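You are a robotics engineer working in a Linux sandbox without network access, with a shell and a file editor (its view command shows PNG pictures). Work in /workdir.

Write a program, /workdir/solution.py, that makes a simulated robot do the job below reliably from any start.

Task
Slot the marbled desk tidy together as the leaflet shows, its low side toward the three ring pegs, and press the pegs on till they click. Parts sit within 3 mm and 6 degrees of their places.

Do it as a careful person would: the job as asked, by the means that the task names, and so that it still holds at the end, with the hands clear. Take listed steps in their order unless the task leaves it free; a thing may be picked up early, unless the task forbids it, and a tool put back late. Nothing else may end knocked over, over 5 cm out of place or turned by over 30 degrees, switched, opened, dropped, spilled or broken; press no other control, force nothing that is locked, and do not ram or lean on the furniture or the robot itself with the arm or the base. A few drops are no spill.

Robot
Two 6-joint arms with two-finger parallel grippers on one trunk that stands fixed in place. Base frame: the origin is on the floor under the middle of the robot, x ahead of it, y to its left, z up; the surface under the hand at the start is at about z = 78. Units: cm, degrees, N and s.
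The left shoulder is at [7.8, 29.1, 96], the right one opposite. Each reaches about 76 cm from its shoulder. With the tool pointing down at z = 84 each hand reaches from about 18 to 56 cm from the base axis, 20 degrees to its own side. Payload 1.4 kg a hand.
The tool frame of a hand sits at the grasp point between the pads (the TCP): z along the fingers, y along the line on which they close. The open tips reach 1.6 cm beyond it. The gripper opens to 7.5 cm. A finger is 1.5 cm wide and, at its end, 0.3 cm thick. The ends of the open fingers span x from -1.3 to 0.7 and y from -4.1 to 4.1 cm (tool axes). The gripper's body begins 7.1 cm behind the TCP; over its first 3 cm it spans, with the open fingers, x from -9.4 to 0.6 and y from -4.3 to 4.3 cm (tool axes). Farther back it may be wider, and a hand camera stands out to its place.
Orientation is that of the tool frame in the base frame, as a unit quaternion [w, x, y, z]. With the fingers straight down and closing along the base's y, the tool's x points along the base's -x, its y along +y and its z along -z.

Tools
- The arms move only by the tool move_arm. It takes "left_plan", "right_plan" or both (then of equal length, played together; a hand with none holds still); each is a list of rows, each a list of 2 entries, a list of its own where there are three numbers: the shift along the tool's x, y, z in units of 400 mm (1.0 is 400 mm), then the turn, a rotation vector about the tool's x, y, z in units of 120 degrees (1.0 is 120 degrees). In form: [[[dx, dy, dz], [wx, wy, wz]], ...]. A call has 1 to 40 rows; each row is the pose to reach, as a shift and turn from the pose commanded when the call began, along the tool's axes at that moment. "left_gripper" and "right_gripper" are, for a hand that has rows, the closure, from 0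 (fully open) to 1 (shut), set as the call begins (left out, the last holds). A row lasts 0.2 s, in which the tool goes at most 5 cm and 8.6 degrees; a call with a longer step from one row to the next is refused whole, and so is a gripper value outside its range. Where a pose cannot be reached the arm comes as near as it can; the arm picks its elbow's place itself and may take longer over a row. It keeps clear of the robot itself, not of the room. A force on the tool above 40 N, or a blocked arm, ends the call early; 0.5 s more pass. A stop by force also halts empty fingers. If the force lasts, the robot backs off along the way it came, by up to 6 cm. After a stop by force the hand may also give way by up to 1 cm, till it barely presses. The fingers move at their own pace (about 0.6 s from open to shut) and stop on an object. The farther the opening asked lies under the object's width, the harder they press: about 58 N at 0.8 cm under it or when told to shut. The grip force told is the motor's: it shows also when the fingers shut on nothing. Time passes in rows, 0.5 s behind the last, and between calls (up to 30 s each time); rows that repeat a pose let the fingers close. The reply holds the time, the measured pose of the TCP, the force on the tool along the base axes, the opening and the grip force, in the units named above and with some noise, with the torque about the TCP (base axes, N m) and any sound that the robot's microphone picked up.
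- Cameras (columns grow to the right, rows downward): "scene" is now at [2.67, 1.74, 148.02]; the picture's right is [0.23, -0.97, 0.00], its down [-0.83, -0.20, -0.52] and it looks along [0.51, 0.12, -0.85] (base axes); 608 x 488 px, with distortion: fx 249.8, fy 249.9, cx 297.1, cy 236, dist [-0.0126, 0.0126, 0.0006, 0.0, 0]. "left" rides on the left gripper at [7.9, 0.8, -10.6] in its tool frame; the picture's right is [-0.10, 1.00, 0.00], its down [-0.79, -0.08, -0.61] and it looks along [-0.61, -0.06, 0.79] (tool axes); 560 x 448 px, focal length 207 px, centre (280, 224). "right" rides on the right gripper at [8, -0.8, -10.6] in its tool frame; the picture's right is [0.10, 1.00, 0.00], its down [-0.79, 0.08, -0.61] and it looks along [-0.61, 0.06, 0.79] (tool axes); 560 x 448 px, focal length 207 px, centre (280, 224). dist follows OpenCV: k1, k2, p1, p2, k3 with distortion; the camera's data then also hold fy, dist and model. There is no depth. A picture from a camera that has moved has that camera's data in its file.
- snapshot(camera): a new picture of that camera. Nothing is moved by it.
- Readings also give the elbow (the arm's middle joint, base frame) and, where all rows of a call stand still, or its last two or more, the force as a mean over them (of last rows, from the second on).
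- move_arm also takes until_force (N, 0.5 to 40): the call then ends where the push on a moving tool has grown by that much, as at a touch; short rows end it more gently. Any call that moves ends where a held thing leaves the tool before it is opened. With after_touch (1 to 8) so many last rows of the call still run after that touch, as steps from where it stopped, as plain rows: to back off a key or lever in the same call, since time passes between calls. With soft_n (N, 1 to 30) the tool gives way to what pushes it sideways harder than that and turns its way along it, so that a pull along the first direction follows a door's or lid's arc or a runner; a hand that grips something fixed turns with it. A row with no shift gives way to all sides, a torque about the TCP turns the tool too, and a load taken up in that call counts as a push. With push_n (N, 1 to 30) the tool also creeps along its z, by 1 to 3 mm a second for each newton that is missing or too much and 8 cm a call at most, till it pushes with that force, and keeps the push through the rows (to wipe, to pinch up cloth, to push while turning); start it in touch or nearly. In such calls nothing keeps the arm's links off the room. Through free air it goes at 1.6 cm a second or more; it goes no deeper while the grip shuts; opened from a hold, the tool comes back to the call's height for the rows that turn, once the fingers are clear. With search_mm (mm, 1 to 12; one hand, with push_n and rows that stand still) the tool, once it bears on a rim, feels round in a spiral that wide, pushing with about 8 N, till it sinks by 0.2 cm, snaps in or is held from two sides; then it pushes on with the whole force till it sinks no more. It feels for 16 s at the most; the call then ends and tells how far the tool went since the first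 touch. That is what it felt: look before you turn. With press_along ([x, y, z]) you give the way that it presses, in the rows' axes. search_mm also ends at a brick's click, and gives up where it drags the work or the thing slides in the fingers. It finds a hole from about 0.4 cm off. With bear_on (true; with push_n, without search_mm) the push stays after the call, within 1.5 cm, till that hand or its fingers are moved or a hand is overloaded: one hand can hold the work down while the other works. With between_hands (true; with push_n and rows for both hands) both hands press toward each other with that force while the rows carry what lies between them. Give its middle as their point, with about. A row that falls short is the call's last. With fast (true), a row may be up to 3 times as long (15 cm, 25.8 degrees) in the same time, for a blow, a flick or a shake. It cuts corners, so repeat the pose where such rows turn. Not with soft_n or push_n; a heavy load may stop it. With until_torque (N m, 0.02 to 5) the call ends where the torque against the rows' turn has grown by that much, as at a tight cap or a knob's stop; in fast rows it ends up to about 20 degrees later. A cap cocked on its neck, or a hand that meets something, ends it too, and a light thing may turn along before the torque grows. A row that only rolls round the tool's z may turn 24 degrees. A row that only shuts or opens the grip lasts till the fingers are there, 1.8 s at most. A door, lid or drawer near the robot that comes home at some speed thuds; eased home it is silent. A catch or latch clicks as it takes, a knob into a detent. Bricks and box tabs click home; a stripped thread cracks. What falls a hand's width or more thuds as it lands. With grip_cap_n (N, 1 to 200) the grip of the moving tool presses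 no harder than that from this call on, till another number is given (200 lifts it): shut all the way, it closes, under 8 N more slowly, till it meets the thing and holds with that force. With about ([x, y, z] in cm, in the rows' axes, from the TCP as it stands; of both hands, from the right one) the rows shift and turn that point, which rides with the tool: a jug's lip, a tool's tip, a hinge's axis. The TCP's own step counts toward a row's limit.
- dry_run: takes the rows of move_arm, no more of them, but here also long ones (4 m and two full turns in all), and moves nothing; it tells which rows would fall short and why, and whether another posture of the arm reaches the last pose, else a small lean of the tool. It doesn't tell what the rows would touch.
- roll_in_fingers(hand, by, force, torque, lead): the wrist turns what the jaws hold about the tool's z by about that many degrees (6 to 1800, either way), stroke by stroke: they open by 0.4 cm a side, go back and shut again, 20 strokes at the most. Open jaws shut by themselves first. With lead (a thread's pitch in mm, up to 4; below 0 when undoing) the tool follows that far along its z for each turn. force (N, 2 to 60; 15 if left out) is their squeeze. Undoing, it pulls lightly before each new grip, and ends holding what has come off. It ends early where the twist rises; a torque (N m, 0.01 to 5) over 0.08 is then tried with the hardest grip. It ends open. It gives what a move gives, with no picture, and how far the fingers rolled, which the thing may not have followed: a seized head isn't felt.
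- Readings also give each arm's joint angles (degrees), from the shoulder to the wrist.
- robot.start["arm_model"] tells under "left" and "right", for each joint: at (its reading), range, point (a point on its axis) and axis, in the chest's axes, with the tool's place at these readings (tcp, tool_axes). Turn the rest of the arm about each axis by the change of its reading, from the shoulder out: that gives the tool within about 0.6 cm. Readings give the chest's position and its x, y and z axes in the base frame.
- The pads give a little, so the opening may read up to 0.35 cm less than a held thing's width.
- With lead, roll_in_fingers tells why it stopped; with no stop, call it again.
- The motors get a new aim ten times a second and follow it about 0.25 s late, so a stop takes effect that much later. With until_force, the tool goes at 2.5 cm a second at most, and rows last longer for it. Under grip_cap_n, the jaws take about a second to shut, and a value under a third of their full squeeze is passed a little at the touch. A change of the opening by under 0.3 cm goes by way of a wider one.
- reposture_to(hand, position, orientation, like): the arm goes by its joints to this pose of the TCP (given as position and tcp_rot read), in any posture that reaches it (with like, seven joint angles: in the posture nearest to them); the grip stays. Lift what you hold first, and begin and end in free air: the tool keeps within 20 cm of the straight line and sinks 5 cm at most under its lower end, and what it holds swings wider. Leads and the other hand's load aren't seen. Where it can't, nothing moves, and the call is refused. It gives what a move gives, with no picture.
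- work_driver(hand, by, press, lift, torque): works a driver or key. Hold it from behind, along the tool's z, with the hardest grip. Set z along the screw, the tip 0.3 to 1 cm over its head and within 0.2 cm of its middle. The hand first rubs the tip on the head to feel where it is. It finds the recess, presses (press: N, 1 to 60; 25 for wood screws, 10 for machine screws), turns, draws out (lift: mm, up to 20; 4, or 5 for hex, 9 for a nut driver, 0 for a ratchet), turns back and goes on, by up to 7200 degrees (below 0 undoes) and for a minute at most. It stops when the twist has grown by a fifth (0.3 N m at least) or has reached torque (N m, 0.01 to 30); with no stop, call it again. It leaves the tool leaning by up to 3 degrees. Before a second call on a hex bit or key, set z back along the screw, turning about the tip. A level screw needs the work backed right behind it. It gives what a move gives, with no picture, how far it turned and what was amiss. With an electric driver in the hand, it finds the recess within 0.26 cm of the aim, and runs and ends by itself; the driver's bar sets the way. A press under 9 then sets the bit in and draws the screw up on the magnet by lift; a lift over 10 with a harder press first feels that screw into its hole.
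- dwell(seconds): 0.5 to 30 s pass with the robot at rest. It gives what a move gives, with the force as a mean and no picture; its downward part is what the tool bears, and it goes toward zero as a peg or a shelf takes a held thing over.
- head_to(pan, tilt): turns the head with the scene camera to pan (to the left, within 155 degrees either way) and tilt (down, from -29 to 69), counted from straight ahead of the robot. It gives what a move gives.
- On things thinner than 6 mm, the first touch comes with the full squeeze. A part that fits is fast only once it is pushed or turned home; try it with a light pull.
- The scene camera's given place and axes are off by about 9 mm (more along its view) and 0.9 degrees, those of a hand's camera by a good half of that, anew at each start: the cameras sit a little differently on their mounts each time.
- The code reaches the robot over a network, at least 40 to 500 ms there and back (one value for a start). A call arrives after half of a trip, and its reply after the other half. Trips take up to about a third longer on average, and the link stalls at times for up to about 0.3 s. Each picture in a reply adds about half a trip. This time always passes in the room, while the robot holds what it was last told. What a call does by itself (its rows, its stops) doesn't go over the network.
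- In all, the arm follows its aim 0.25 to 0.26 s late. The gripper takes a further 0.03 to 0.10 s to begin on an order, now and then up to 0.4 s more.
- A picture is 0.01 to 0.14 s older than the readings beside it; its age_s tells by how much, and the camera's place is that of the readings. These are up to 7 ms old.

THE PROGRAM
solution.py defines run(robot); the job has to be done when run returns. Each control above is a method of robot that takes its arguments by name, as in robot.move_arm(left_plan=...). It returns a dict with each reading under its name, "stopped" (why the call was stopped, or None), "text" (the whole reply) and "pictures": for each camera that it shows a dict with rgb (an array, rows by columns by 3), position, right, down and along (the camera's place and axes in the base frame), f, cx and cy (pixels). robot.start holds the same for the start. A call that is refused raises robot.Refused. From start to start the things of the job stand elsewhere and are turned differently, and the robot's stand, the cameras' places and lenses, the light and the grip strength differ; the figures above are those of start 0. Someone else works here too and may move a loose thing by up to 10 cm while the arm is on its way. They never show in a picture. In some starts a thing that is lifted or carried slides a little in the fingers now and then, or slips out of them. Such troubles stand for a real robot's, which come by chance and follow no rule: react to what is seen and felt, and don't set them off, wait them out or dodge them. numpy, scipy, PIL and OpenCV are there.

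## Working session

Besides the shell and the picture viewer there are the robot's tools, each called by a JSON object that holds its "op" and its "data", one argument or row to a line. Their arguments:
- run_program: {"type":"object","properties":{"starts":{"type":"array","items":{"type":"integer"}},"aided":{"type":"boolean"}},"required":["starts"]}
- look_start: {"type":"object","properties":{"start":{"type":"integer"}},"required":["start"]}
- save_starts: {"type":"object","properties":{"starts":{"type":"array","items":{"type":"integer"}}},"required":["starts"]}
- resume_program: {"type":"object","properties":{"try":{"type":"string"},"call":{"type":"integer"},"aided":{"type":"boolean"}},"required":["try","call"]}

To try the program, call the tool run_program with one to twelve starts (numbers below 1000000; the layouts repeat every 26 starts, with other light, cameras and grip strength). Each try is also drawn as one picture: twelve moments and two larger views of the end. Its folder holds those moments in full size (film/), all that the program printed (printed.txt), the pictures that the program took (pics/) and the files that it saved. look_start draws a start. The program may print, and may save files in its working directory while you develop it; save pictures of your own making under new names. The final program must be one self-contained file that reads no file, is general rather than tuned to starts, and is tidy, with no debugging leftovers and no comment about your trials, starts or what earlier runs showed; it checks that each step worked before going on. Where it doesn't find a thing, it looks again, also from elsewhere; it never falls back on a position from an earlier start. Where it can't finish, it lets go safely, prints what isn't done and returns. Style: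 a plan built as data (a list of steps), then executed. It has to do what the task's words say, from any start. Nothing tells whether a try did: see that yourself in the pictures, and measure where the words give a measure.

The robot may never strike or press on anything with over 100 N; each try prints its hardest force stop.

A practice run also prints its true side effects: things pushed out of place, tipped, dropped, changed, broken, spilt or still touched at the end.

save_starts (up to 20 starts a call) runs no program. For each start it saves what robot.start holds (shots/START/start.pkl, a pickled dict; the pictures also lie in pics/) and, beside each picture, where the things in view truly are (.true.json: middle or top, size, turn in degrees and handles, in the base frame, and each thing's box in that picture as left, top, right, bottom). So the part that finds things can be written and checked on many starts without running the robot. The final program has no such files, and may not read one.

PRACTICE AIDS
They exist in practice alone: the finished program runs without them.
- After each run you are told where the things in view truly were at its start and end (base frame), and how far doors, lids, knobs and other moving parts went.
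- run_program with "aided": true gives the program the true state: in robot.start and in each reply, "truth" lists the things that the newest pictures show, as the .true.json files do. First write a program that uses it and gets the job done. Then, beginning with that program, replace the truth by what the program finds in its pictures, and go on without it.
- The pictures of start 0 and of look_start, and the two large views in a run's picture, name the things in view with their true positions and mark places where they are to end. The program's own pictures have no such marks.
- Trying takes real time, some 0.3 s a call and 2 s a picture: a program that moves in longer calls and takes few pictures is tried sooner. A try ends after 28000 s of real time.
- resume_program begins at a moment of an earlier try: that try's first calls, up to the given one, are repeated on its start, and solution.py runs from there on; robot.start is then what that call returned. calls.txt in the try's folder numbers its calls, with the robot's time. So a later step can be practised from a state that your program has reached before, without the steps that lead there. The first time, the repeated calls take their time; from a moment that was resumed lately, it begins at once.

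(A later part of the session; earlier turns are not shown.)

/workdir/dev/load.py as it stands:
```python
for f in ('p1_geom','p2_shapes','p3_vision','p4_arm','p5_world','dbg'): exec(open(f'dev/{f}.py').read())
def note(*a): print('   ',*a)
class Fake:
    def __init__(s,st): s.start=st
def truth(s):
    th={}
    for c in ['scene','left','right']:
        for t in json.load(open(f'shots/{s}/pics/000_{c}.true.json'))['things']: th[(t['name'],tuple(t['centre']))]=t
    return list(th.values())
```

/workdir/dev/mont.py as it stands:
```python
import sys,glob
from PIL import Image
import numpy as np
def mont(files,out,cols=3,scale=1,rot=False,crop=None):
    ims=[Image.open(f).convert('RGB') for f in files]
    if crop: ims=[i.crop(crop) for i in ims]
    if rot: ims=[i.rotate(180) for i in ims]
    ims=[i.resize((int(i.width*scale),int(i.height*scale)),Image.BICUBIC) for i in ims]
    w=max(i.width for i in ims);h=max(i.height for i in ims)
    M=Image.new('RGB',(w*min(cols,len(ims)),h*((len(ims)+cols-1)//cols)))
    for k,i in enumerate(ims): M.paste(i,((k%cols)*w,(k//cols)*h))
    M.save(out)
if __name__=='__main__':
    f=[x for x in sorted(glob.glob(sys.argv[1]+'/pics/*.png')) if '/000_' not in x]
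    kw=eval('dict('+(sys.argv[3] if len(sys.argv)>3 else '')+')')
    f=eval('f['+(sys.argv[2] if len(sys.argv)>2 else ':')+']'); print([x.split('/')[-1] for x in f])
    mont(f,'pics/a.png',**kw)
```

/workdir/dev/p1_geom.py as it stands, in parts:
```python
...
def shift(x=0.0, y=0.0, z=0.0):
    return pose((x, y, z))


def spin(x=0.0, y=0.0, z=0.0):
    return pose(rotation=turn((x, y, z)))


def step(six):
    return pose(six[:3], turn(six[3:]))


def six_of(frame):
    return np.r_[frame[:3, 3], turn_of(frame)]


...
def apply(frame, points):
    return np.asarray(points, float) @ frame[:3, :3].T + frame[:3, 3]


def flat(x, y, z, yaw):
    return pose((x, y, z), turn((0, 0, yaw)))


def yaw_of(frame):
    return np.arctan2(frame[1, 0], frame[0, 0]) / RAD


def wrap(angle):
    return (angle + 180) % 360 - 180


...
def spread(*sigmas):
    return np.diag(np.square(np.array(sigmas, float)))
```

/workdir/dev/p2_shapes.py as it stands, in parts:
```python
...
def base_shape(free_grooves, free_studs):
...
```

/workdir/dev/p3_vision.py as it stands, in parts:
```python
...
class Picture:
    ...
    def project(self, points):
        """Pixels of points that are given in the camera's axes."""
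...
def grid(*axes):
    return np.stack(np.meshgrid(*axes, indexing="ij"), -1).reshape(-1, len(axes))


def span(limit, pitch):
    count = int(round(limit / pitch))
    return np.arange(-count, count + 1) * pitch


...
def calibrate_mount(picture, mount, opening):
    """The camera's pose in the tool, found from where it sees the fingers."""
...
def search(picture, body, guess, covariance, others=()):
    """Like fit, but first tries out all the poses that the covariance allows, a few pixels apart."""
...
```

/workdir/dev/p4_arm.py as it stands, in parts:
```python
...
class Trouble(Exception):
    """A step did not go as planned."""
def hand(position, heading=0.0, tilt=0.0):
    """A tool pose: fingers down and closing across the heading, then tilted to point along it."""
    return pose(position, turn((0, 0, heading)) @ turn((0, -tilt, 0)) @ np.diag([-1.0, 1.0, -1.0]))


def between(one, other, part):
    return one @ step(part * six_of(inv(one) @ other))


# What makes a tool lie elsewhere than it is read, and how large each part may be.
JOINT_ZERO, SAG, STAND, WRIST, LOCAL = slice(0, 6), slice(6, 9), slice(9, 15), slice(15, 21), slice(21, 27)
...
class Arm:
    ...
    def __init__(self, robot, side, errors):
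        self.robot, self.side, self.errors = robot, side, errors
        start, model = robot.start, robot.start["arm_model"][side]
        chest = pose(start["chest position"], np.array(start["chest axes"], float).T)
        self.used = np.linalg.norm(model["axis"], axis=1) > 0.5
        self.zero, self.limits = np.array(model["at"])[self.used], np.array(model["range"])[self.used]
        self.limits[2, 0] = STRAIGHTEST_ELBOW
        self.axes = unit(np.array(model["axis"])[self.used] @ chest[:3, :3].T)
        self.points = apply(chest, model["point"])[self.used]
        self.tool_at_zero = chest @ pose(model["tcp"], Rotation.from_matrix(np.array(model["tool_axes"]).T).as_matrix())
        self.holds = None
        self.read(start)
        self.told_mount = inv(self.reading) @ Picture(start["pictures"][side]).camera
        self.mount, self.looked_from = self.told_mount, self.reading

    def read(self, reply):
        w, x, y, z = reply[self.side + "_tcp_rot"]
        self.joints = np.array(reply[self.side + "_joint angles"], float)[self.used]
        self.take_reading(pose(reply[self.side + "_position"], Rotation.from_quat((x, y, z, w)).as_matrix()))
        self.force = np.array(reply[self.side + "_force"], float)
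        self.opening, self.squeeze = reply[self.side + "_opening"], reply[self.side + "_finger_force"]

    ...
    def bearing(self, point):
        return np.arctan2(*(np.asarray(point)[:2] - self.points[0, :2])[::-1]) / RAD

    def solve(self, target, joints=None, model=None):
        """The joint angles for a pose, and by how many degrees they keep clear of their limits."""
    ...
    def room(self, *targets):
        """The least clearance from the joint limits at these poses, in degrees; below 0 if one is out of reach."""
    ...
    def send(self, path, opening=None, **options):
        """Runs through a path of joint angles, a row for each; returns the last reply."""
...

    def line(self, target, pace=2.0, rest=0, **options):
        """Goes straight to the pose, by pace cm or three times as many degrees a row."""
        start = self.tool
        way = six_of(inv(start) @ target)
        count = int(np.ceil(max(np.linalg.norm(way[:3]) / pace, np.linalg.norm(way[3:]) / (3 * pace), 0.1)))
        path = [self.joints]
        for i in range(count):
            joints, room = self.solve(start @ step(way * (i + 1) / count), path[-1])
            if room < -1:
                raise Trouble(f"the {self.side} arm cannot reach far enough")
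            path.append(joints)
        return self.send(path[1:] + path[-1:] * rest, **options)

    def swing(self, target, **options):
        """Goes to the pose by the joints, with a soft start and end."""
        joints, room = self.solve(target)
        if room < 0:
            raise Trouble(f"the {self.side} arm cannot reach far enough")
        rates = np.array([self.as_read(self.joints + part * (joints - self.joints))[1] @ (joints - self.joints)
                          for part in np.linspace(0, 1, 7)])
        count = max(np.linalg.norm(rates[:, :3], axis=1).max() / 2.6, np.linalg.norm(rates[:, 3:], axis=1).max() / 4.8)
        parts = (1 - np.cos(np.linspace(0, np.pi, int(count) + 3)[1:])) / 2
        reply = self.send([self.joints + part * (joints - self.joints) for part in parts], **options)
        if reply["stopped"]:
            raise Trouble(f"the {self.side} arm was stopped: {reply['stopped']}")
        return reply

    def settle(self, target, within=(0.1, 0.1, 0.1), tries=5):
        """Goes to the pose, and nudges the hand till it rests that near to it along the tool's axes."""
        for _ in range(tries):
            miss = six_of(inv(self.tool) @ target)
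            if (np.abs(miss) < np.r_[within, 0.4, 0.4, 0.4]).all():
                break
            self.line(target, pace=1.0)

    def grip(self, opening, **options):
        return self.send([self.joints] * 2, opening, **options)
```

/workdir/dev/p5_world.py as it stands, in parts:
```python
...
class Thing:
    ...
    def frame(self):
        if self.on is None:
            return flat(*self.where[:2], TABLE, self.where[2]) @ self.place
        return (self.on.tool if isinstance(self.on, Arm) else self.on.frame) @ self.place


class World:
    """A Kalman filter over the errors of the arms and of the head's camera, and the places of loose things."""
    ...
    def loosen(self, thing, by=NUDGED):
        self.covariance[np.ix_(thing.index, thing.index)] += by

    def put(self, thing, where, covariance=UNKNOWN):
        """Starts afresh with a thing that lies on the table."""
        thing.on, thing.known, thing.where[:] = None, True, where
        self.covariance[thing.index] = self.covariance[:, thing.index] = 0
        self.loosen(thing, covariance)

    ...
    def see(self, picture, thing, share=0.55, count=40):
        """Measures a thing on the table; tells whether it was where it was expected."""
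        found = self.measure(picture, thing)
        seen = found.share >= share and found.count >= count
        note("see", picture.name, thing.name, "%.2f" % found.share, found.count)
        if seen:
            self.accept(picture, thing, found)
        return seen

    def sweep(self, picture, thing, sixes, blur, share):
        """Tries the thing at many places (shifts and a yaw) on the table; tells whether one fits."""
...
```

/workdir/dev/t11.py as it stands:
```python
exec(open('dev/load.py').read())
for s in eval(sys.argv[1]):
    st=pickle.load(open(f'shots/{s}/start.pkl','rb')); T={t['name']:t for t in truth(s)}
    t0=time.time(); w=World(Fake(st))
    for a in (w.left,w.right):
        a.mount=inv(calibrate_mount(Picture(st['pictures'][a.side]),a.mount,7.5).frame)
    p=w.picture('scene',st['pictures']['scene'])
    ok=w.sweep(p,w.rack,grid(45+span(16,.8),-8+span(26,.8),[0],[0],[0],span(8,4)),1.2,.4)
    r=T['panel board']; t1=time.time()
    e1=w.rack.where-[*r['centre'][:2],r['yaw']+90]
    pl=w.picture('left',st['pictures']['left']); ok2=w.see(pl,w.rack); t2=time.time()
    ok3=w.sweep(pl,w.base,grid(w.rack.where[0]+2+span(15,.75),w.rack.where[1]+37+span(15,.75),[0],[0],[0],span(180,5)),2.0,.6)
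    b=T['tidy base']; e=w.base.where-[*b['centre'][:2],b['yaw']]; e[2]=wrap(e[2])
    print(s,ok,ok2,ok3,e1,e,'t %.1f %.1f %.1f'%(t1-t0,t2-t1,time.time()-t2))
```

```bash
cd /workdir && python3 dev/t11.py 'range(8,26)' | grep -v 'sweep scene' | cut -c1-150
```

```text
    see left rack 0.68 237
    sweep left base [('0.97', 162), ('0.71', 125), ('0.72', 127), ('0.45', 95), ('0.56', 80), ('0.96', 161)] [ 46.05  12.54 110.  ]
8 True True True [ 0.57  0.63 -0.63] [ 0.5   0.11 -0.58] t 1.7 0.2 1.4
    see left rack 0.75 195
    sweep left base [('0.98', 128), ('0.46', 84), ('0.37', 40), ('0.70', 99), ('0.70', 99), ('0.45', 83)] [ 46.92  29.43 105.  ]
9 True True True [1.6  0.45 0.41] [0.86 0.26 0.36] t 1.3 0.2 1.5
    see left rack 0.71 293
    sweep left base [('0.97', 205), ('0.72', 154), ('0.97', 205), ('0.72', 154), ('0.57', 152), ('0.97', 205)] [44.26 32.42  5.  ]
10 True True True [ 1.36 -0.15  0.1 ] [ 0.86 -0.03 -0.16] t 1.5 0.3 1.6
    see left rack 0.69 280
    sweep left base [('0.76', 224), ('0.99', 280), ('0.57', 172), ('0.65', 196), ('0.50', 157), ('0.60', 139)] [ 39.66  39.25 100.  ]
11 True True True [0.43 0.87 0.77] [0.37 0.36 0.45] t 1.3 0.3 1.9
    see left rack 0.76 169
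    sweep left base [('0.31', 35), ('0.57', 55), ('0.20', 28), ('0.86', 79), ('0.29', 33), ('0.34', 42)] [ 49.4   24.75 145.  ]
12 True True True [ 2.08 -1.68 -0.91] [ 2.13 -1.11 -1.13] t 1.8 0.2 2.2
    see left rack 0.74 233
    sweep left base [('0.95', 147), ('0.74', 124), ('0.50', 104), ('0.74', 124), ('0.60', 97), ('0.30', 41)] [42.84 32.52 75.  ]
13 True True True [1.14 1.14 0.23] [0.55 0.87 0.68] t 2.0 0.4 1.8
    see left rack 0.73 225
    sweep left base [('0.98', 139), ('0.66', 96), ('0.66', 96), ('0.43', 70), ('0.23', 46), ('0.98', 139)] [ 45.52  22.   165.  ]
14 True True True [ 4.32  0.75 -0.38] [3.05 0.39 0.09] t 1.7 0.3 2.0
    see left rack 0.64 141
    sweep left base [('0.91', 106), ('0.69', 74), ('0.69', 74), ('0.37', 40), ('0.27', 54), ('0.35', 54)] [  46.17   18.49 -105.  ]
15 True True True [-1.03 -0.78  0.19] [-0.25 -0.4  -0.51] t 1.8 0.3 1.9
    see left rack 0.71 202
    sweep left base [('0.95', 166), ('0.66', 117), ('0.95', 166), ('0.95', 166), ('0.67', 118), ('0.56', 124)] [47.14 34.13 15.  ]
16 True True True [2.65 0.67 0.16] [1.44 0.69 0.44] t 1.9 0.3 2.1
    see left rack 0.67 169
    sweep left base [('0.92', 141), ('0.50', 81), ('0.92', 140), ('0.72', 117), ('0.24', 33), ('0.73', 119)] [ 52.22  10.63 160.  ]
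17 True True True [ 0.69  0.53 -0.18] [ 0.43  0.16 -0.05] t 1.7 0.3 2.0
    see left rack 0.78 303
    sweep left base [('0.98', 176), ('0.60', 112), ('0.78', 131), ('0.78', 131), ('0.61', 84), ('0.41', 64)] [ 44.23  31.88 -70.  ]
18 True True True [0.82 0.73 0.06] [0.83 0.5  0.14] t 2.1 0.5 2.6
    see left rack 0.75 232
    sweep left base [('0.94', 181), ('0.62', 131), ('0.64', 129), ('0.53', 83), ('0.63', 124), ('0.40', 93)] [40.27 39.55 55.  ]
19 True True True [-1.05 -0.62  0.12] [-0.64 -0.39 -0.41] t 1.7 0.3 2.0
    see left rack 0.80 220
    sweep left base [('0.78', 141), ('0.36', 37), ('0.24', 25), ('0.23', 23), ('0.10', 11), ('0.23', 42)] [ 43.93  28.3  -95.  ]
20 True True True [-1.3   0.49  0.06] [-0.3   0.62 -0.24] t 1.8 0.3 1.9
    see left rack 0.66 277
    sweep left base [('0.95', 209), ('0.95', 209), ('0.70', 155), ('0.95', 210), ('0.60', 153), ('0.71', 156)] [38.  32.9 25. ]
21 True True True [0.24 1.05 0.44] [-0.53  0.83  0.14] t 1.5 0.3 1.7
    see left rack 0.70 267
    sweep left base [('0.79', 178), ('0.98', 234), ('0.98', 234), ('0.50', 87), ('0.50', 90), ('0.62', 117)] [  39.06   37.17 -175.  ]
22 True True True [ 0.81 -0.21  0.14] [ 0.38 -0.04  0.71] t 1.3 0.3 1.8
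    see left rack 0.76 197
    sweep left base [('0.83', 139), ('0.73', 132), ('0.33', 40), ('0.61', 78), ('0.61', 78), ('0.50', 110)] [46.87 33.28 70.  ]
23 True True True [0.27 0.37 0.57] [0.31 0.52 0.98] t 2.0 0.3 2.1
    see left rack 0.73 218
    sweep left base [('0.89', 135), ('0.66', 105), ('0.65', 105), ('0.40', 75), ('0.22', 49), ('0.42', 93)] [ 49.2   28.13 145.  ]
24 True True True [ 2.16 -0.57 -1.51] [ 2.09 -0.47 -1.47] t 1.5 0.3 1.9
    see left rack 0.75 170
    sweep left base [('0.95', 122), ('0.64', 81), ('0.95', 123), ('0.65', 82), ('0.71', 72), ('0.43', 58)] [  43.1    29.05 -170.  ]
25 True True True [ 0.31 -0.19 -0.6 ] [-0.43 -0.1  -0.43] t 1.4 0.2 1.8
```

```bash
cd /workdir && cat > dev/t12.py <<'E'
exec(open('dev/load.py').read())
for s in (2,4,5,6,8,11,15,17,19,23):
    st=pickle.load(open(f'shots/{s}/start.pkl','rb')); T={t['name']:t for t in truth(s)}
    w=World(Fake(st)); L=w.left; r=T['panel board']; b=T['tidy base']
    Rk=flat(*r['centre'][:2],78.9,r['yaw']+90); home=apply(Rk,(-1,33.5,0)); be=L.bearing(home)
    B0=flat(*b['centre'][:2],79.5,b['yaw'])
    print(s,'home',home[:2],'r %.0f'%np.hypot(home[0]-6,home[1]-30),'bearing %.0f'%be,'grip0',[[int(L.room(*[B0@hand((0,y,z),h,0) for z in(1.1,3)])) for y in(-.9,3.3)] for h in(0,180)],'d0 %.0f'%wrap(b['yaw']-L.bearing(b['centre'])))
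    for sg in(1,-1):
        B=flat(*home[:2],79.5,be+sg*135-90); hl=0 if sg>0 else 180
        B2=flat(*home[:2],79.5,be+sg*30-90)
        for t in(30,):
          print('   ',sg,t,'long',[int(L.room(B@hand((0,y,z),hl,t),B@hand((0,y,z+9.5),hl,t))) for y,z in((5.4,7.5),(1.2,6),(-3,4.5))],
           'rev',[int(L.room(B@hand((x,-.9,5.5),-90,t),B@hand((x,-.9,15),-90,t))) for x in(-2.2,2.2)],
           'turn',[int(L.room(B@hand((0,1.2,6),hl,tt),B2@hand((0,1.2,6),hl,tt),B2@hand((0,1.2,11),hl,tt))) for tt in(0,20)],
           'cross',[int(L.room(B2@hand((x,-1.3,5.5),90,t),B2@hand((x,-1.3,15),90,t))) for x in LONG_SLOTS],
           'peg',[int(L.room(B2@hand((x,-6.2,2),90,t))) for x in STUD_X])
E
python3 dev/t12.py
```

```text
2 home [49.77 17.91] r 45 bearing -15 grip0 [[26, 30], [-17, -22]] d0 39
    1 30 long [36, 35, 32] rev [37, 31] turn [3, 23] cross [47, 44, 40, 35] peg [52, 59, 67]
    -1 30 long [36, 35, 32] rev [31, 37] turn [3, 23] cross [35, 40, 44, 47] peg [67, 59, 52]
4 home [33.02 28.68] r 27 bearing -3 grip0 [[-44, -38], [32, 30]] d0 -163
    1 30 long [29, 33, 39] rev [31, 39] turn [29, 37] cross [22, 26, 32, 40] peg [11, 18, 26]
    -1 30 long [29, 33, 39] rev [39, 31] turn [29, 37] cross [40, 32, 26, 22] peg [26, 18, 11]
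5 home [47.5 20. ] r 43 bearing -14 grip0 [[15, 14], [32, 38]] d0 109
    1 30 long [38, 38, 36] rev [40, 35] turn [11, 28] cross [49, 46, 43, 38] peg [45, 52, 61]
    -1 30 long [38, 38, 36] rev [35, 40] turn [11, 28] cross [38, 43, 46, 49] peg [61, 52, 45]
6 home [47.95 12.41] r 45 bearing -23 grip0 [[14, 12], [-57, -51]] d0 -5
    1 30 long [36, 35, 32] rev [37, 31] turn [3, 23] cross [47, 44, 40, 35] peg [52, 59, 67]
    -1 30 long [36, 35, 32] rev [31, 37] turn [3, 23] cross [35, 40, 44, 47] peg [67, 59, 52]
8 home [40.33 11.74] r 39 bearing -28 grip0 [[-13, -18], [25, 30]] d0 137
    1 30 long [39, 40, 39] rev [42, 38] turn [18, 32] cross [46, 48, 45, 41] peg [36, 43, 51]
    -1 30 long [39, 40, 39] rev [38, 42] turn [18, 32] cross [41, 45, 48, 46] peg [51, 43, 36]
11 home [43.12 36.08] r 38 bearing 9 grip0 [[40, 42], [29, 29]] d0 84
    1 30 long [39, 40, 40] rev [42, 39] turn [20, 33] cross [43, 48, 45, 42] peg [33, 40, 48]
    -1 30 long [39, 40, 40] rev [39, 42] turn [20, 33] cross [42, 45, 48, 43] peg [48, 40, 33]
15 home [48.12 14.78] r 45 bearing -20 grip0 [[33, 28], [34, 28]] d0 -90
    1 30 long [37, 36, 33] rev [38, 32] turn [5, 24] cross [48, 45, 41, 36] peg [50, 58, 66]
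    -1 30 long [37, 36, 33] rev [32, 38] turn [5, 24] cross [36, 41, 45, 48] peg [66, 58, 50]
17 home [48.52 11.48] r 46 bearing -24 grip0 [[-59, -54], [-99, -99]] d0 -177
    1 30 long [36, 34, 31] rev [36, 30] turn [-1, 21] cross [47, 44, 40, 34] peg [54, 62, 66]
    -1 30 long [36, 34, 31] rev [30, 36] turn [-1, 21] cross [34, 40, 44, 47] peg [66, 62, 54]
19 home [43.35 34.91] r 38 bearing 7 grip0 [[37, 40], [-14, -19]] d0 41
    1 30 long [39, 40, 40] rev [42, 39] turn [20, 33] cross [44, 48, 45, 42] peg [33, 40, 48]
    -1 30 long [39, 40, 40] rev [39, 42] turn [20, 33] cross [42, 45, 48, 44] peg [48, 40, 33]
23 home [47.7 31.5] r 42 bearing 2 grip0 [[32, 38], [10, 8]] d0 66
    1 30 long [38, 38, 37] rev [40, 35] turn [13, 29] cross [49, 47, 43, 39] peg [43, 50, 58]
    -1 30 long [38, 38, 37] rev [35, 40] turn [13, 29] cross [39, 44, 47, 49] peg [58, 50, 43]
```

```bash
cd /workdir && python3 - <<'E'
import re
s=open('dev/p4_arm.py').read()
a=s.index('    def line(self'); b=s.index('    def swing(self')
s=s[:a]+'''    def trace(self, poses, **options):
        """Runs through the poses, a row for each."""
        path = [self.joints]
        for target in poses:
            joints, room = self.solve(target, path[-1])
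            if room < -2:
                raise Trouble(f"the {self.side} arm cannot reach far enough")
            path.append(joints)
        return self.send(path[1:], **options)

    def line(self, *targets, pace=2.0, **options):
        return self.trace(straight((self.tool, *targets), pace), **options)

'''+s[b:]
a=s.index('def between('); b=s.index('# What makes a tool')
s=s[:a]+'''def straight(corners, pace):
    """Poses on straight lines from the first corner on, at most pace cm or three times as many degrees apart."""
    poses = []
    for start, end in zip(corners, corners[1:]):
        way = six_of(inv(start) @ end)
        count = int(np.ceil(max(np.linalg.norm(way[:3]) / pace, np.linalg.norm(way[3:]) / (3 * pace), 0.1)))
        poses += [start @ step(way * (i + 1) / count) for i in range(count)]
    return poses


'''+s[b:]
open('dev/p4_arm.py','w').write(s)
E
cat > dev/hooks.py <<'E'
# ---- development hooks
import pickle, time, os
np.set_printoptions(precision=2, suppress=True, linewidth=200)
DBG = {"n": 0, "calls": 0, "t0": time.time(), "log": open("log.txt", "w"), "clock": 0}
def note(*a):
    print("%3d %4.0f" % (DBG["calls"], DBG["clock"]), *a, file=DBG["log"], flush=True)
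def overlay(picture, found, tag):
    if not hasattr(picture, "im"):
        picture.im = cv2.resize(np.clip(picture.rgb, 0, 255).astype(np.uint8), None, fx=2, fy=2, interpolation=cv2.INTER_CUBIC)
        picture.n = DBG["calls"]
    px = picture.project(apply(found.frame, found.outline.points))
    for p, h in zip(px, found.hits):
        cv2.circle(picture.im, tuple(np.rint(((p + .5) * 2 - .5) * 16).astype(int)), 14, (0, 255, 0) if h else (255, 0, 0), -1, cv2.LINE_AA, 4)
    cv2.imwrite("ov%03d.jpg" % picture.n, picture.im[:, :, ::-1], [1, 88])
class Counted:
    def __init__(s, robot): s.r = robot; s.start = robot.start; s.Refused = robot.Refused
    def __getattr__(s, name):
        def call(**k):
            reply = getattr(s.r, name)(**k); DBG["calls"] += 1; DBG["clock"] = reply.get("clock", DBG["clock"]); DBG["last"] = reply
            if name != "snapshot":
                known = ("clock", "left_", "right_", "left joints", "right joints", "chest", "head pan")
                extra = [l for l in reply["text"].split("\n") if not l.startswith(known)]
                if extra or reply["stopped"]: note("   REPLY", reply["stopped"], extra)
            elif reply.get("truth"): DBG["truth"] = reply["truth"]
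            return reply
        return call
_run = run
def run(robot):
    try:
        _run(Counted(robot))
    finally:
        note("real time", time.time() - DBG["t0"], "cpu", time.process_time())
E
cat > dev/p6_skills.py <<'E'
# ---------------------------------------------------------------- handling

CLEAR = 88.8                                  # a carried part passes over all panels at this height
PANEL_OPENING = 2.4
LAND = 4.2 - SLOT                             # between two grooves


def lifted(frame, by):
    return shift(z=by) @ frame


class Job:
    def __init__(self, robot):
        self.robot, self.world = robot, World(robot)
        self.left, self.right = self.world.left, self.world.right
        self.rack, self.base = self.world.rack, self.world.base

    def survey(self):
        w, start = self.world, self.robot.start["pictures"]
        for arm in (self.left, self.right):
            arm.mount = inv(calibrate_mount(Picture(start[arm.side]), arm.mount, arm.opening).frame)
        w.sweep(w.picture("scene", start["scene"]), w.rack, grid(45 + span(16, .8), -8 + span(26, .8), [0], [0], [0], span(8, 4)), 1.2, .4)
        picture = w.picture("left", start["left"])
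        w.see(picture, w.rack)
        x, y, _ = w.rack.where
        w.sweep(picture, w.base, grid(x + 2 + span(15, .75), y + 37 + span(15, .75), [0], [0], [0], span(180, 5)), 2.0, .6)

    def look(self, arm, thing):
        """Measures the thing, and what the hand holds, in a new picture."""
        picture = self.world.picture(arm.side)
        if arm.holds:
            self.see_held(arm, picture)
        if not self.world.see(picture, thing):
            raise Trouble(f"the {thing.name} is not where it was")
        return picture

    def see_held(self, arm, picture):
        part = arm.holds
        found = search(picture, [(part.shape, np.eye(4))], inv(arm.mount) @ part.place, spread(0.25, 0.08, 0.25, 0.6, 2.5, 0.6))
        note("held", part.name, "%.2f" % found.share, found.count, six_of(inv(part.place) @ arm.mount @ found.frame), "sd", np.sqrt(np.diag(np.linalg.inv(found.information + 0.01 * np.eye(6)))))
        overlay(picture, found, "held")
        part.place = arm.mount @ found.frame

    def home(self):
        middle = apply(self.rack.frame, (-1, 33.5, 0))
        return np.array([max(middle[0], 41.0), middle[1]])

    def base_way(self, yaw):
        """The base's poses as it is slid to its working place and turned there to this yaw."""
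        start, home = self.base.frame, self.home()
        height, was = start[2, 3], yaw_of(start)
        return [start] + [flat(*home, height, was + part * wrap(yaw - was)) for part in (0, 0.25, 0.5, 0.75, 1)]

    def turn_base(self):
        arm, options = self.left, []
        bearing = arm.bearing(self.home())
        for side in (1, -1):
            way = self.base_way(bearing + side * 135 - 90)
            for y, heading, tilt in grid([-0.9, 3.3], [0, 180], [0, 15, 30]):
                hold = hand((0, y, 0), heading, tilt) @ shift(z=-TIP)
                room = arm.room(lifted(way[0] @ hold, 4), *(frame @ hold for frame in way))
                options.append((min(room, 20) - 0.2 * tilt - y - 0.03 * abs(wrap(yaw_of(way[-1]) - yaw_of(way[0]))), side, hold, (y, heading, tilt, room)))
        _, self.side, hold, info = max(options, key=lambda option: option[0])
        note("turn", self.side, info)
        arm.swing(lifted(self.base.frame @ hold, 9), opening=LAND + 0.3)
        for height in (3, 0.5, 0.3):
            self.look(arm, self.base)
            arm.settle(lifted(self.base.frame @ hold, height), (0.2, 0.05, 0.1))
            note("at", six_of(inv(self.base.frame @ hold) @ arm.tool), arm.opening)
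        self.look(arm, self.base)
        arm.line(lifted(self.base.frame @ hold, -0.5), pace=0.4)
        self.look(arm, self.base)
        note("in", six_of(inv(self.base.frame @ hold) @ arm.tool), arm.force)
        arm.grip(LAND - 0.6)
        note("gripped", arm.opening, arm.squeeze, arm.force)
        self.world.loosen(self.base)
        self.look(arm, self.base)
        held = inv(self.base.frame) @ arm.tool
        note("held", six_of(inv(hold) @ held))
        way = self.base_way(bearing + self.side * 135 - 90)
        arm.trace([frame @ held for frame in straight(way, 1.2)])
        note("turned", arm.opening, arm.squeeze, arm.force)
        now = arm.tool @ inv(held)
        self.world.put(self.base, (*now[:2, 3], yaw_of(now)), spread(0.4, 0.4, 1.5))
        arm.grip(LAND + 0.3)
        arm.line(lifted(arm.tool, 3))
        self.look(arm, self.base)
        note("base", self.base.where, "wanted", way[-1][:2, 3], yaw_of(way[-1]))

    def pick(self, arm, panel, hold):
        over = lambda height: lifted(panel.frame @ hold, height)
        arm.line(lifted(arm.tool, max(0, 95 - arm.tool[2, 3])))
        arm.swing(over(93 - over(0)[2, 3]), opening=PANEL_OPENING)
        self.look(arm, self.rack)
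        arm.line(over(3))
        self.look(arm, self.rack)
        arm.settle(over(0))
        self.look(arm, self.rack)
        arm.settle(over(0), (0.1, 0.05, 0.1))
        note("at", six_of(inv(over(0)) @ arm.tool))
        arm.grip(0)
        note("gripped", arm.opening, arm.squeeze, arm.force)
        panel.place, panel.on, arm.holds = inv(hold), arm, panel
        self.world.loosen(self.rack)
        self.look(arm, self.rack)
        arm.line(lifted(arm.tool, 3), pace=1.0)
        self.look(arm, self.rack)
        arm.line(lifted(arm.tool, CLEAR - panel.frame[2, 3]))

    def fit_long(self, colour, tilt=25):
        arm = self.left
        panel = next(p for p in self.world.panels if p.colour == colour)
        self.pick(arm, panel, hand((0.3, 0, HEIGHT[colour] - 1.0), 0, tilt))
        seat = flat(0, GROOVE_Y[colour], -GROOVE_DEPTH, 90 - 90 * self.side)
        tool = lambda offset: self.base.frame @ seat @ offset @ inv(panel.place)
        miss = lambda: six_of(inv(self.base.frame @ seat) @ panel.frame)
        arm.line(tool(shift(z=CLEAR - 78.8)))
        self.look(arm, self.base)
        arm.line(tool(shift(z=3)))
        self.look(arm, self.base)
        corner = lambda x, y, z, pitch: shift(x - LONG_HALF, y, z) @ spin(y=-pitch) @ shift(LONG_HALF)
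        arm.settle(tool(corner(0.4, 0, 1.0, 3)))
        self.look(arm, self.base)
        note("hover", miss())
        arm.settle(tool(corner(0.4, 0, 1.0, 3)), (0.15, 0.03, 0.15))
        note("hover", miss())
        arm.trace([tool(corner(0.4, y, z, 3)) for y, z in ((0, 0.8), (0, 0.6), (0.12, 0.5), (-0.12, 0.4), (0.15, 0.3), (-0.15, 0.2), (0, 0.2))])
        self.world.loosen(self.base)
        self.look(arm, self.base)
        note("corner in", miss(), "want", six_of(corner(0.4, 0, 0.2, 3)), arm.force)
        arm.line(tool(corner(-0.2, 0, 0.2, 3)), tool(corner(-0.35, 0, 0.05, 0)), tool(corner(-0.2, 0, -0.15, 0)), pace=0.15)
        self.world.loosen(self.base)
        self.look(arm, self.base)
        note("down", miss(), arm.force)
        arm.grip(PANEL_OPENING)
        panel.on, panel.place, arm.holds = self.base, seat, None
        self.free = [c for c in getattr(self, "free", GROOVE_Y) if c != colour]
        self.base.shape = base_shape(self.free, STUD_X)
        arm.line(lifted(arm.tool, 4))
        self.world.loosen(self.base)
        self.look(arm, self.base)


def run(robot):
    job = Job(robot)
    job.survey()
    job.turn_base()
    for colour in GROOVE_Y:
        job.fit_long(colour)
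E
sed -i 's/        note("see", picture.name, thing.name, "%.2f" % found.share, found.count)/        note("see", picture.name, thing.name, "%.2f" % found.share, found.count, six_of(inv(self.expect(picture, thing)[0]) @ found.frame))\n        overlay(picture, found, thing.name)/' dev/p5_world.py
echo 'def overlay(*a): pass' >> dev/load.py
cat > build.sh <<'E'
#!/bin/bash
cat dev/p[1-9]_*.py dev/hooks.py > solution.py && python3 -m py_compile solution.py && wc -l solution.py
E
chmod +x build.sh; ./build.sh
```

```text
1062 solution.py
```

{"op": "run_program", "data": {
  "starts": [0]
}}

```text
start 0: the program crashed; ended at 67 s after 52 calls; force stops 0; side effects: none; picture: runs/010_start0/film.png
truly, at the start (base frame, cm): tidy base middle [48.3, 28.7, 79.2], turned 139.0 degrees; long panel middle [43.5, -0.9, 81.7], turned 0.0 degrees; long panel middle [43.5, -9.7, 82.5], turned 0.0 degrees; long panel middle [43.5, 7.9, 83.2], turned 0.0 degrees; cross panel middle [43.5, 12.3, 83.1], turned 0.0 degrees; cross panel middle [43.5, 3.5, 83.1], turned 0.0 degrees; cross panel middle [43.5, -5.3, 83.1], turned 180.0 degrees; cross panel middle [43.5, -14.1, 83.1], turned 0.0 degrees; ring peg middle [54.5, -8.5, 79.1], turned 50.0 degrees; ring peg middle [31.8, -10.1, 79.1], turned -11.0 degrees; ring peg middle [30.0, -15.4, 79.1], turned 154.0 degrees; panel board middle [43.5, -3.5, 79.4], turned -90.0 degrees; dial middle [57.5, -56.0, 82.8], turned to 0.0 degrees (shut 0.0, open 355.0); kitchen timer middle [57.5, -56.0, 79.7], turned -90.0 degrees; heart charm middle [65.1, 11.1, 78.5], turned -90.0 degrees; rose charm middle [66.5, 16.5, 78.5], turned -90.0 degrees
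truly, at the end (base frame, cm): tidy base middle [44.1, 29.6, 79.1], turned 135.0 degrees; long panel middle [43.5, -0.9, 81.7], turned 0.0 degrees; long panel middle [43.5, -9.7, 82.5], turned 0.0 degrees; long panel middle [41.0, 25.1, 83.6], turned -45.0 degrees; cross panel middle [43.5, 12.3, 83.1], turned 0.0 degrees; cross panel middle [43.5, 3.5, 83.1], turned 0.0 degrees; cross panel middle [43.5, -5.3, 83.1], turned 180.0 degrees; cross panel middle [43.5, -14.1, 83.1], turned 0.0 degrees; ring peg middle [54.5, -8.5, 79.1], turned 50.0 degrees; ring peg middle [31.8, -10.1, 79.1], turned -11.0 degrees; ring peg middle [30.0, -15.4, 79.1], turned 154.0 degrees; rose charm middle [66.5, 16.5, 78.5], turned -90.0 degrees; panel board middle [43.5, -3.5, 79.4], turned -90.0 degrees; heart charm middle [65.1, 11.1, 78.5], turned -90.0 degrees; bottle top middle [60.2, 48.7, 79.1], turned -90.0 degrees; flower charm middle [73.4, 27.0, 81.7], turned -92.0 degrees
truly, parts that move: dial turns from 0 (shut) to 355 (open) degrees: 0 at the start, 0 to 0 on the way, 0 at the end
Traceback (most recent call last):
  File "solution.py", line 1060, in run
    _run(Counted(robot))
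    ~~~~^^^^^^^^^^^^^^^^
  File "solution.py", line 1030, in run
    job.fit_long(colour)
    ~~~~~~~~~~~~^^^^^^^^
  File "solution.py", line 994, in fit_long
    self.pick(arm, panel, hand((0.3, 0, HEIGHT[colour] - 1.0), 0, tilt))
    ~~~~~~~~~^^^^^^^^^^^^^^^^^^^^^^^^^^^^^^^^^^^^^^^^^^^^^^^^^^^^^^^^^^^
  File "solution.py", line 974, in pick
    arm.swing(over(93 - over(0)[2, 3]), opening=PANEL_OPENING)
    ~~~~~~~~~^^^^^^^^^^^^^^^^^^^^^^^^^^^^^^^^^^^^^^^^^^^^^^^^^
  File "solution.py", line 708, in swing
    raise Trouble(f"the {self.side} arm cannot reach far enough")
<run_path>.Trouble: the left arm cannot reach far enough
```

```bash
cd /workdir && cat runs/010_start0/log.txt; ls runs/010_start0; cat > dev/ov.py <<'E'
import sys; sys.path.insert(0,'dev')
from mont import mont
import glob
run=glob.glob('runs/'+sys.argv[1]+'*')[0]
kw=eval('dict('+(sys.argv[3] if len(sys.argv)>3 else '')+')')
mont([f'{run}/ov{int(n):03d}.jpg' for n in sys.argv[2].split(',')],'pics/a.png',**kw)
E
```

```text
  0    0 sweep scene rack [('0.64', 154), ('0.64', 153), ('0.67', 160), ('0.65', 161), ('0.56', 134), ('0.24', 59)] [39.4 -4.8  0. ]
  0    0 see left rack 0.74 264 [ 1.95 -2.22  1.8  -1.83 -4.9  -4.91]
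  0    0 sweep left base [('0.98', 135), ('0.72', 107), ('0.41', 40), ('0.72', 108), ('0.46', 59), ('0.42', 42)] [ 46.79  27.97 135.  ]
  0    0 turn -1 (np.float64(-0.9), np.float64(180.0), np.float64(0.0), np.float64(30.198130586260334))
  2    6 see left base 1.00 405 [ 0.24 -0.53 -0.29 -0.34  0.34  0.17]
  3    9 at [ 0.13 -0.05 -2.97  0.05 -0.07  0.13] 3.9
  4    9 see left base 0.98 456 [ 0.1  -0.04 -0.03  0.07 -0.01  0.04]
  7   13 at [-0.08  0.04 -0.49 -0.15 -0.07  0.15] 3.9
  8   13 see left base 0.97 469 [-0.07  0.08  0.04  0.07  0.11 -0.13]
 11   16 at [ 0.02  0.03 -0.33  0.33 -0.14 -0.12] 3.9
 12   16 see left base 0.95 463 [ 0.04 -0.   -0.01  0.01  0.03  0.07]
 14   18 see left base 0.96 451 [-0.04  0.02  0.01  0.    0.02 -0.08]
 14   18 in [-0.05 -0.04  0.32 -0.17 -0.52 -0.03] [ 1.  -0.1  0.9]
 15   20 gripped 3.6 35.1 [ 0.4 -0.8  1.1]
 16   20 see left base 0.97 445 [-0.03  0.   -0.01  0.04  0.03 -0.11]
 16   20 held [-0.03  0.    0.34 -0.24 -0.42 -0.05]
 17   23 turned 3.6 34.9 [ 5.2 -0.4  3. ]
 20   26 see left base 0.97 393 [-0.16 -0.09  0.04  0.04 -0.31 -0.14]
 20   26 base [ 41.72  28.8  135.22] wanted [41.   29.13] 133.27071647398245
 23   32 see left rack 0.73 474 [-0.17 -0.12 -0.01 -0.4   0.3  -0.4 ]
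 25   34 see left rack 0.70 487 [-0.    0.09  0.   -0.18  0.01  0.05]
 27   36 see left rack 0.59 398 [ 0.01  0.05  0.03 -0.02 -0.2   0.01]
 30   39 at [-0.09 -0.01 -0.05  0.31  0.    0.07]
 31   40 gripped 0.42 58.1 [-2.3  1.6  0.1]
 32   40 held blue panel 0.70 105 [ 0.11  0.08  0.52 -0.91  6.46 -0.28] sd [1.78 0.01 0.54 0.24 3.96 0.16]
 32   40 see left rack 0.65 353 [ 0.01  0.    0.   -0.01 -0.05  0.03]
 34   42 held blue panel 0.64 96 [-0.27 -0.    0.21 -0.19 -1.19  0.  ] sd [0.75 0.01 0.67 0.19 5.14 0.18]
 34   42 see left rack 0.70 388 [ 0.07  0.05  0.07 -0.06 -0.06  0.06]
 37   47 held blue panel 0.47 62 [ 0.2  -0.09 -0.3   0.49 -6.77 -0.13] sd [0.23 0.04 0.33 0.33 1.82 0.36]
 37   47 see left base 0.99 266 [-0.2   0.03  0.18  0.08  0.06 -0.22]
 39   50 held blue panel 0.63 84 [ 0.12 -0.09 -0.06 -0.12 -1.37 -0.69] sd [0.2  0.03 0.3  0.27 1.63 0.24]
 39   50 see left base 0.95 377 [-0.06  0.04 -0.    0.1  -0.   -0.07]
 43   53 held blue panel 0.67 89 [-0.12  0.01  0.03  0.2   0.36 -0.23] sd [0.18 0.02 0.27 0.22 1.47 0.21]
 43   53 see left base 0.97 387 [-0.04 -0.    0.08 -0.02  0.05 -0.01]
 43   53 hover [ 0.39  0.    1.38  0.2  -2.47 -0.32]
 44   54 hover [ 0.29 -0.01  1.42  0.05 -3.14  0.27]
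 46   57 held blue panel 0.77 104 [-0.05  0.1   0.    0.19  0.97  0.6 ] sd [0.14 0.02 0.22 0.16 1.17 0.22]
 46   57 see left base 0.96 393 [ 0.07  0.03 -0.1   0.07 -0.05 -0.06]
 46   57 corner in [ 0.8   0.    1.03 -0.01 -2.88  0.47] want [ 0.39  0.    0.62  0.   -3.    0.  ] [-2.5  1.2  6.7]
 48   62 held blue panel 0.79 107 [ 0.12 -0.02 -0.11 -0.28 -0.54  0.03] sd [0.17 0.02 0.25 0.19 1.38 0.21]
 48   62 see left base 0.95 393 [ 0.12  0.08 -0.26  0.14 -0.21 -0.13]
 48   62 down [ 1.18  0.04  0.76 -0.75 -3.35  0.33] [-8.1  4.7 21.5]
 51   65 see left base 0.89 436 [-0.22 -0.14  0.23 -0.15  0.15  0.2 ]
 52   67 real time 114.46530151367188 cpu 10.73940965
calls.txt
film
film.png
log.txt
ov000.jpg
ov002.jpg
ov004.jpg
ov008.jpg
ov012.jpg
ov014.jpg
ov016.jpg
ov020.jpg
ov023.jpg
ov025.jpg
ov027.jpg
ov032.jpg
ov034.jpg
ov037.jpg
ov039.jpg
ov043.jpg
ov046.jpg
ov048.jpg
ov051.jpg
pics
printed.txt
solution.py
```

```bash
cd /workdir && python3 dev/ov.py 010 32,43,46,48 'cols=2,scale=0.9,crop=(0,0,1120,700)'
```

```text
(no output)
```

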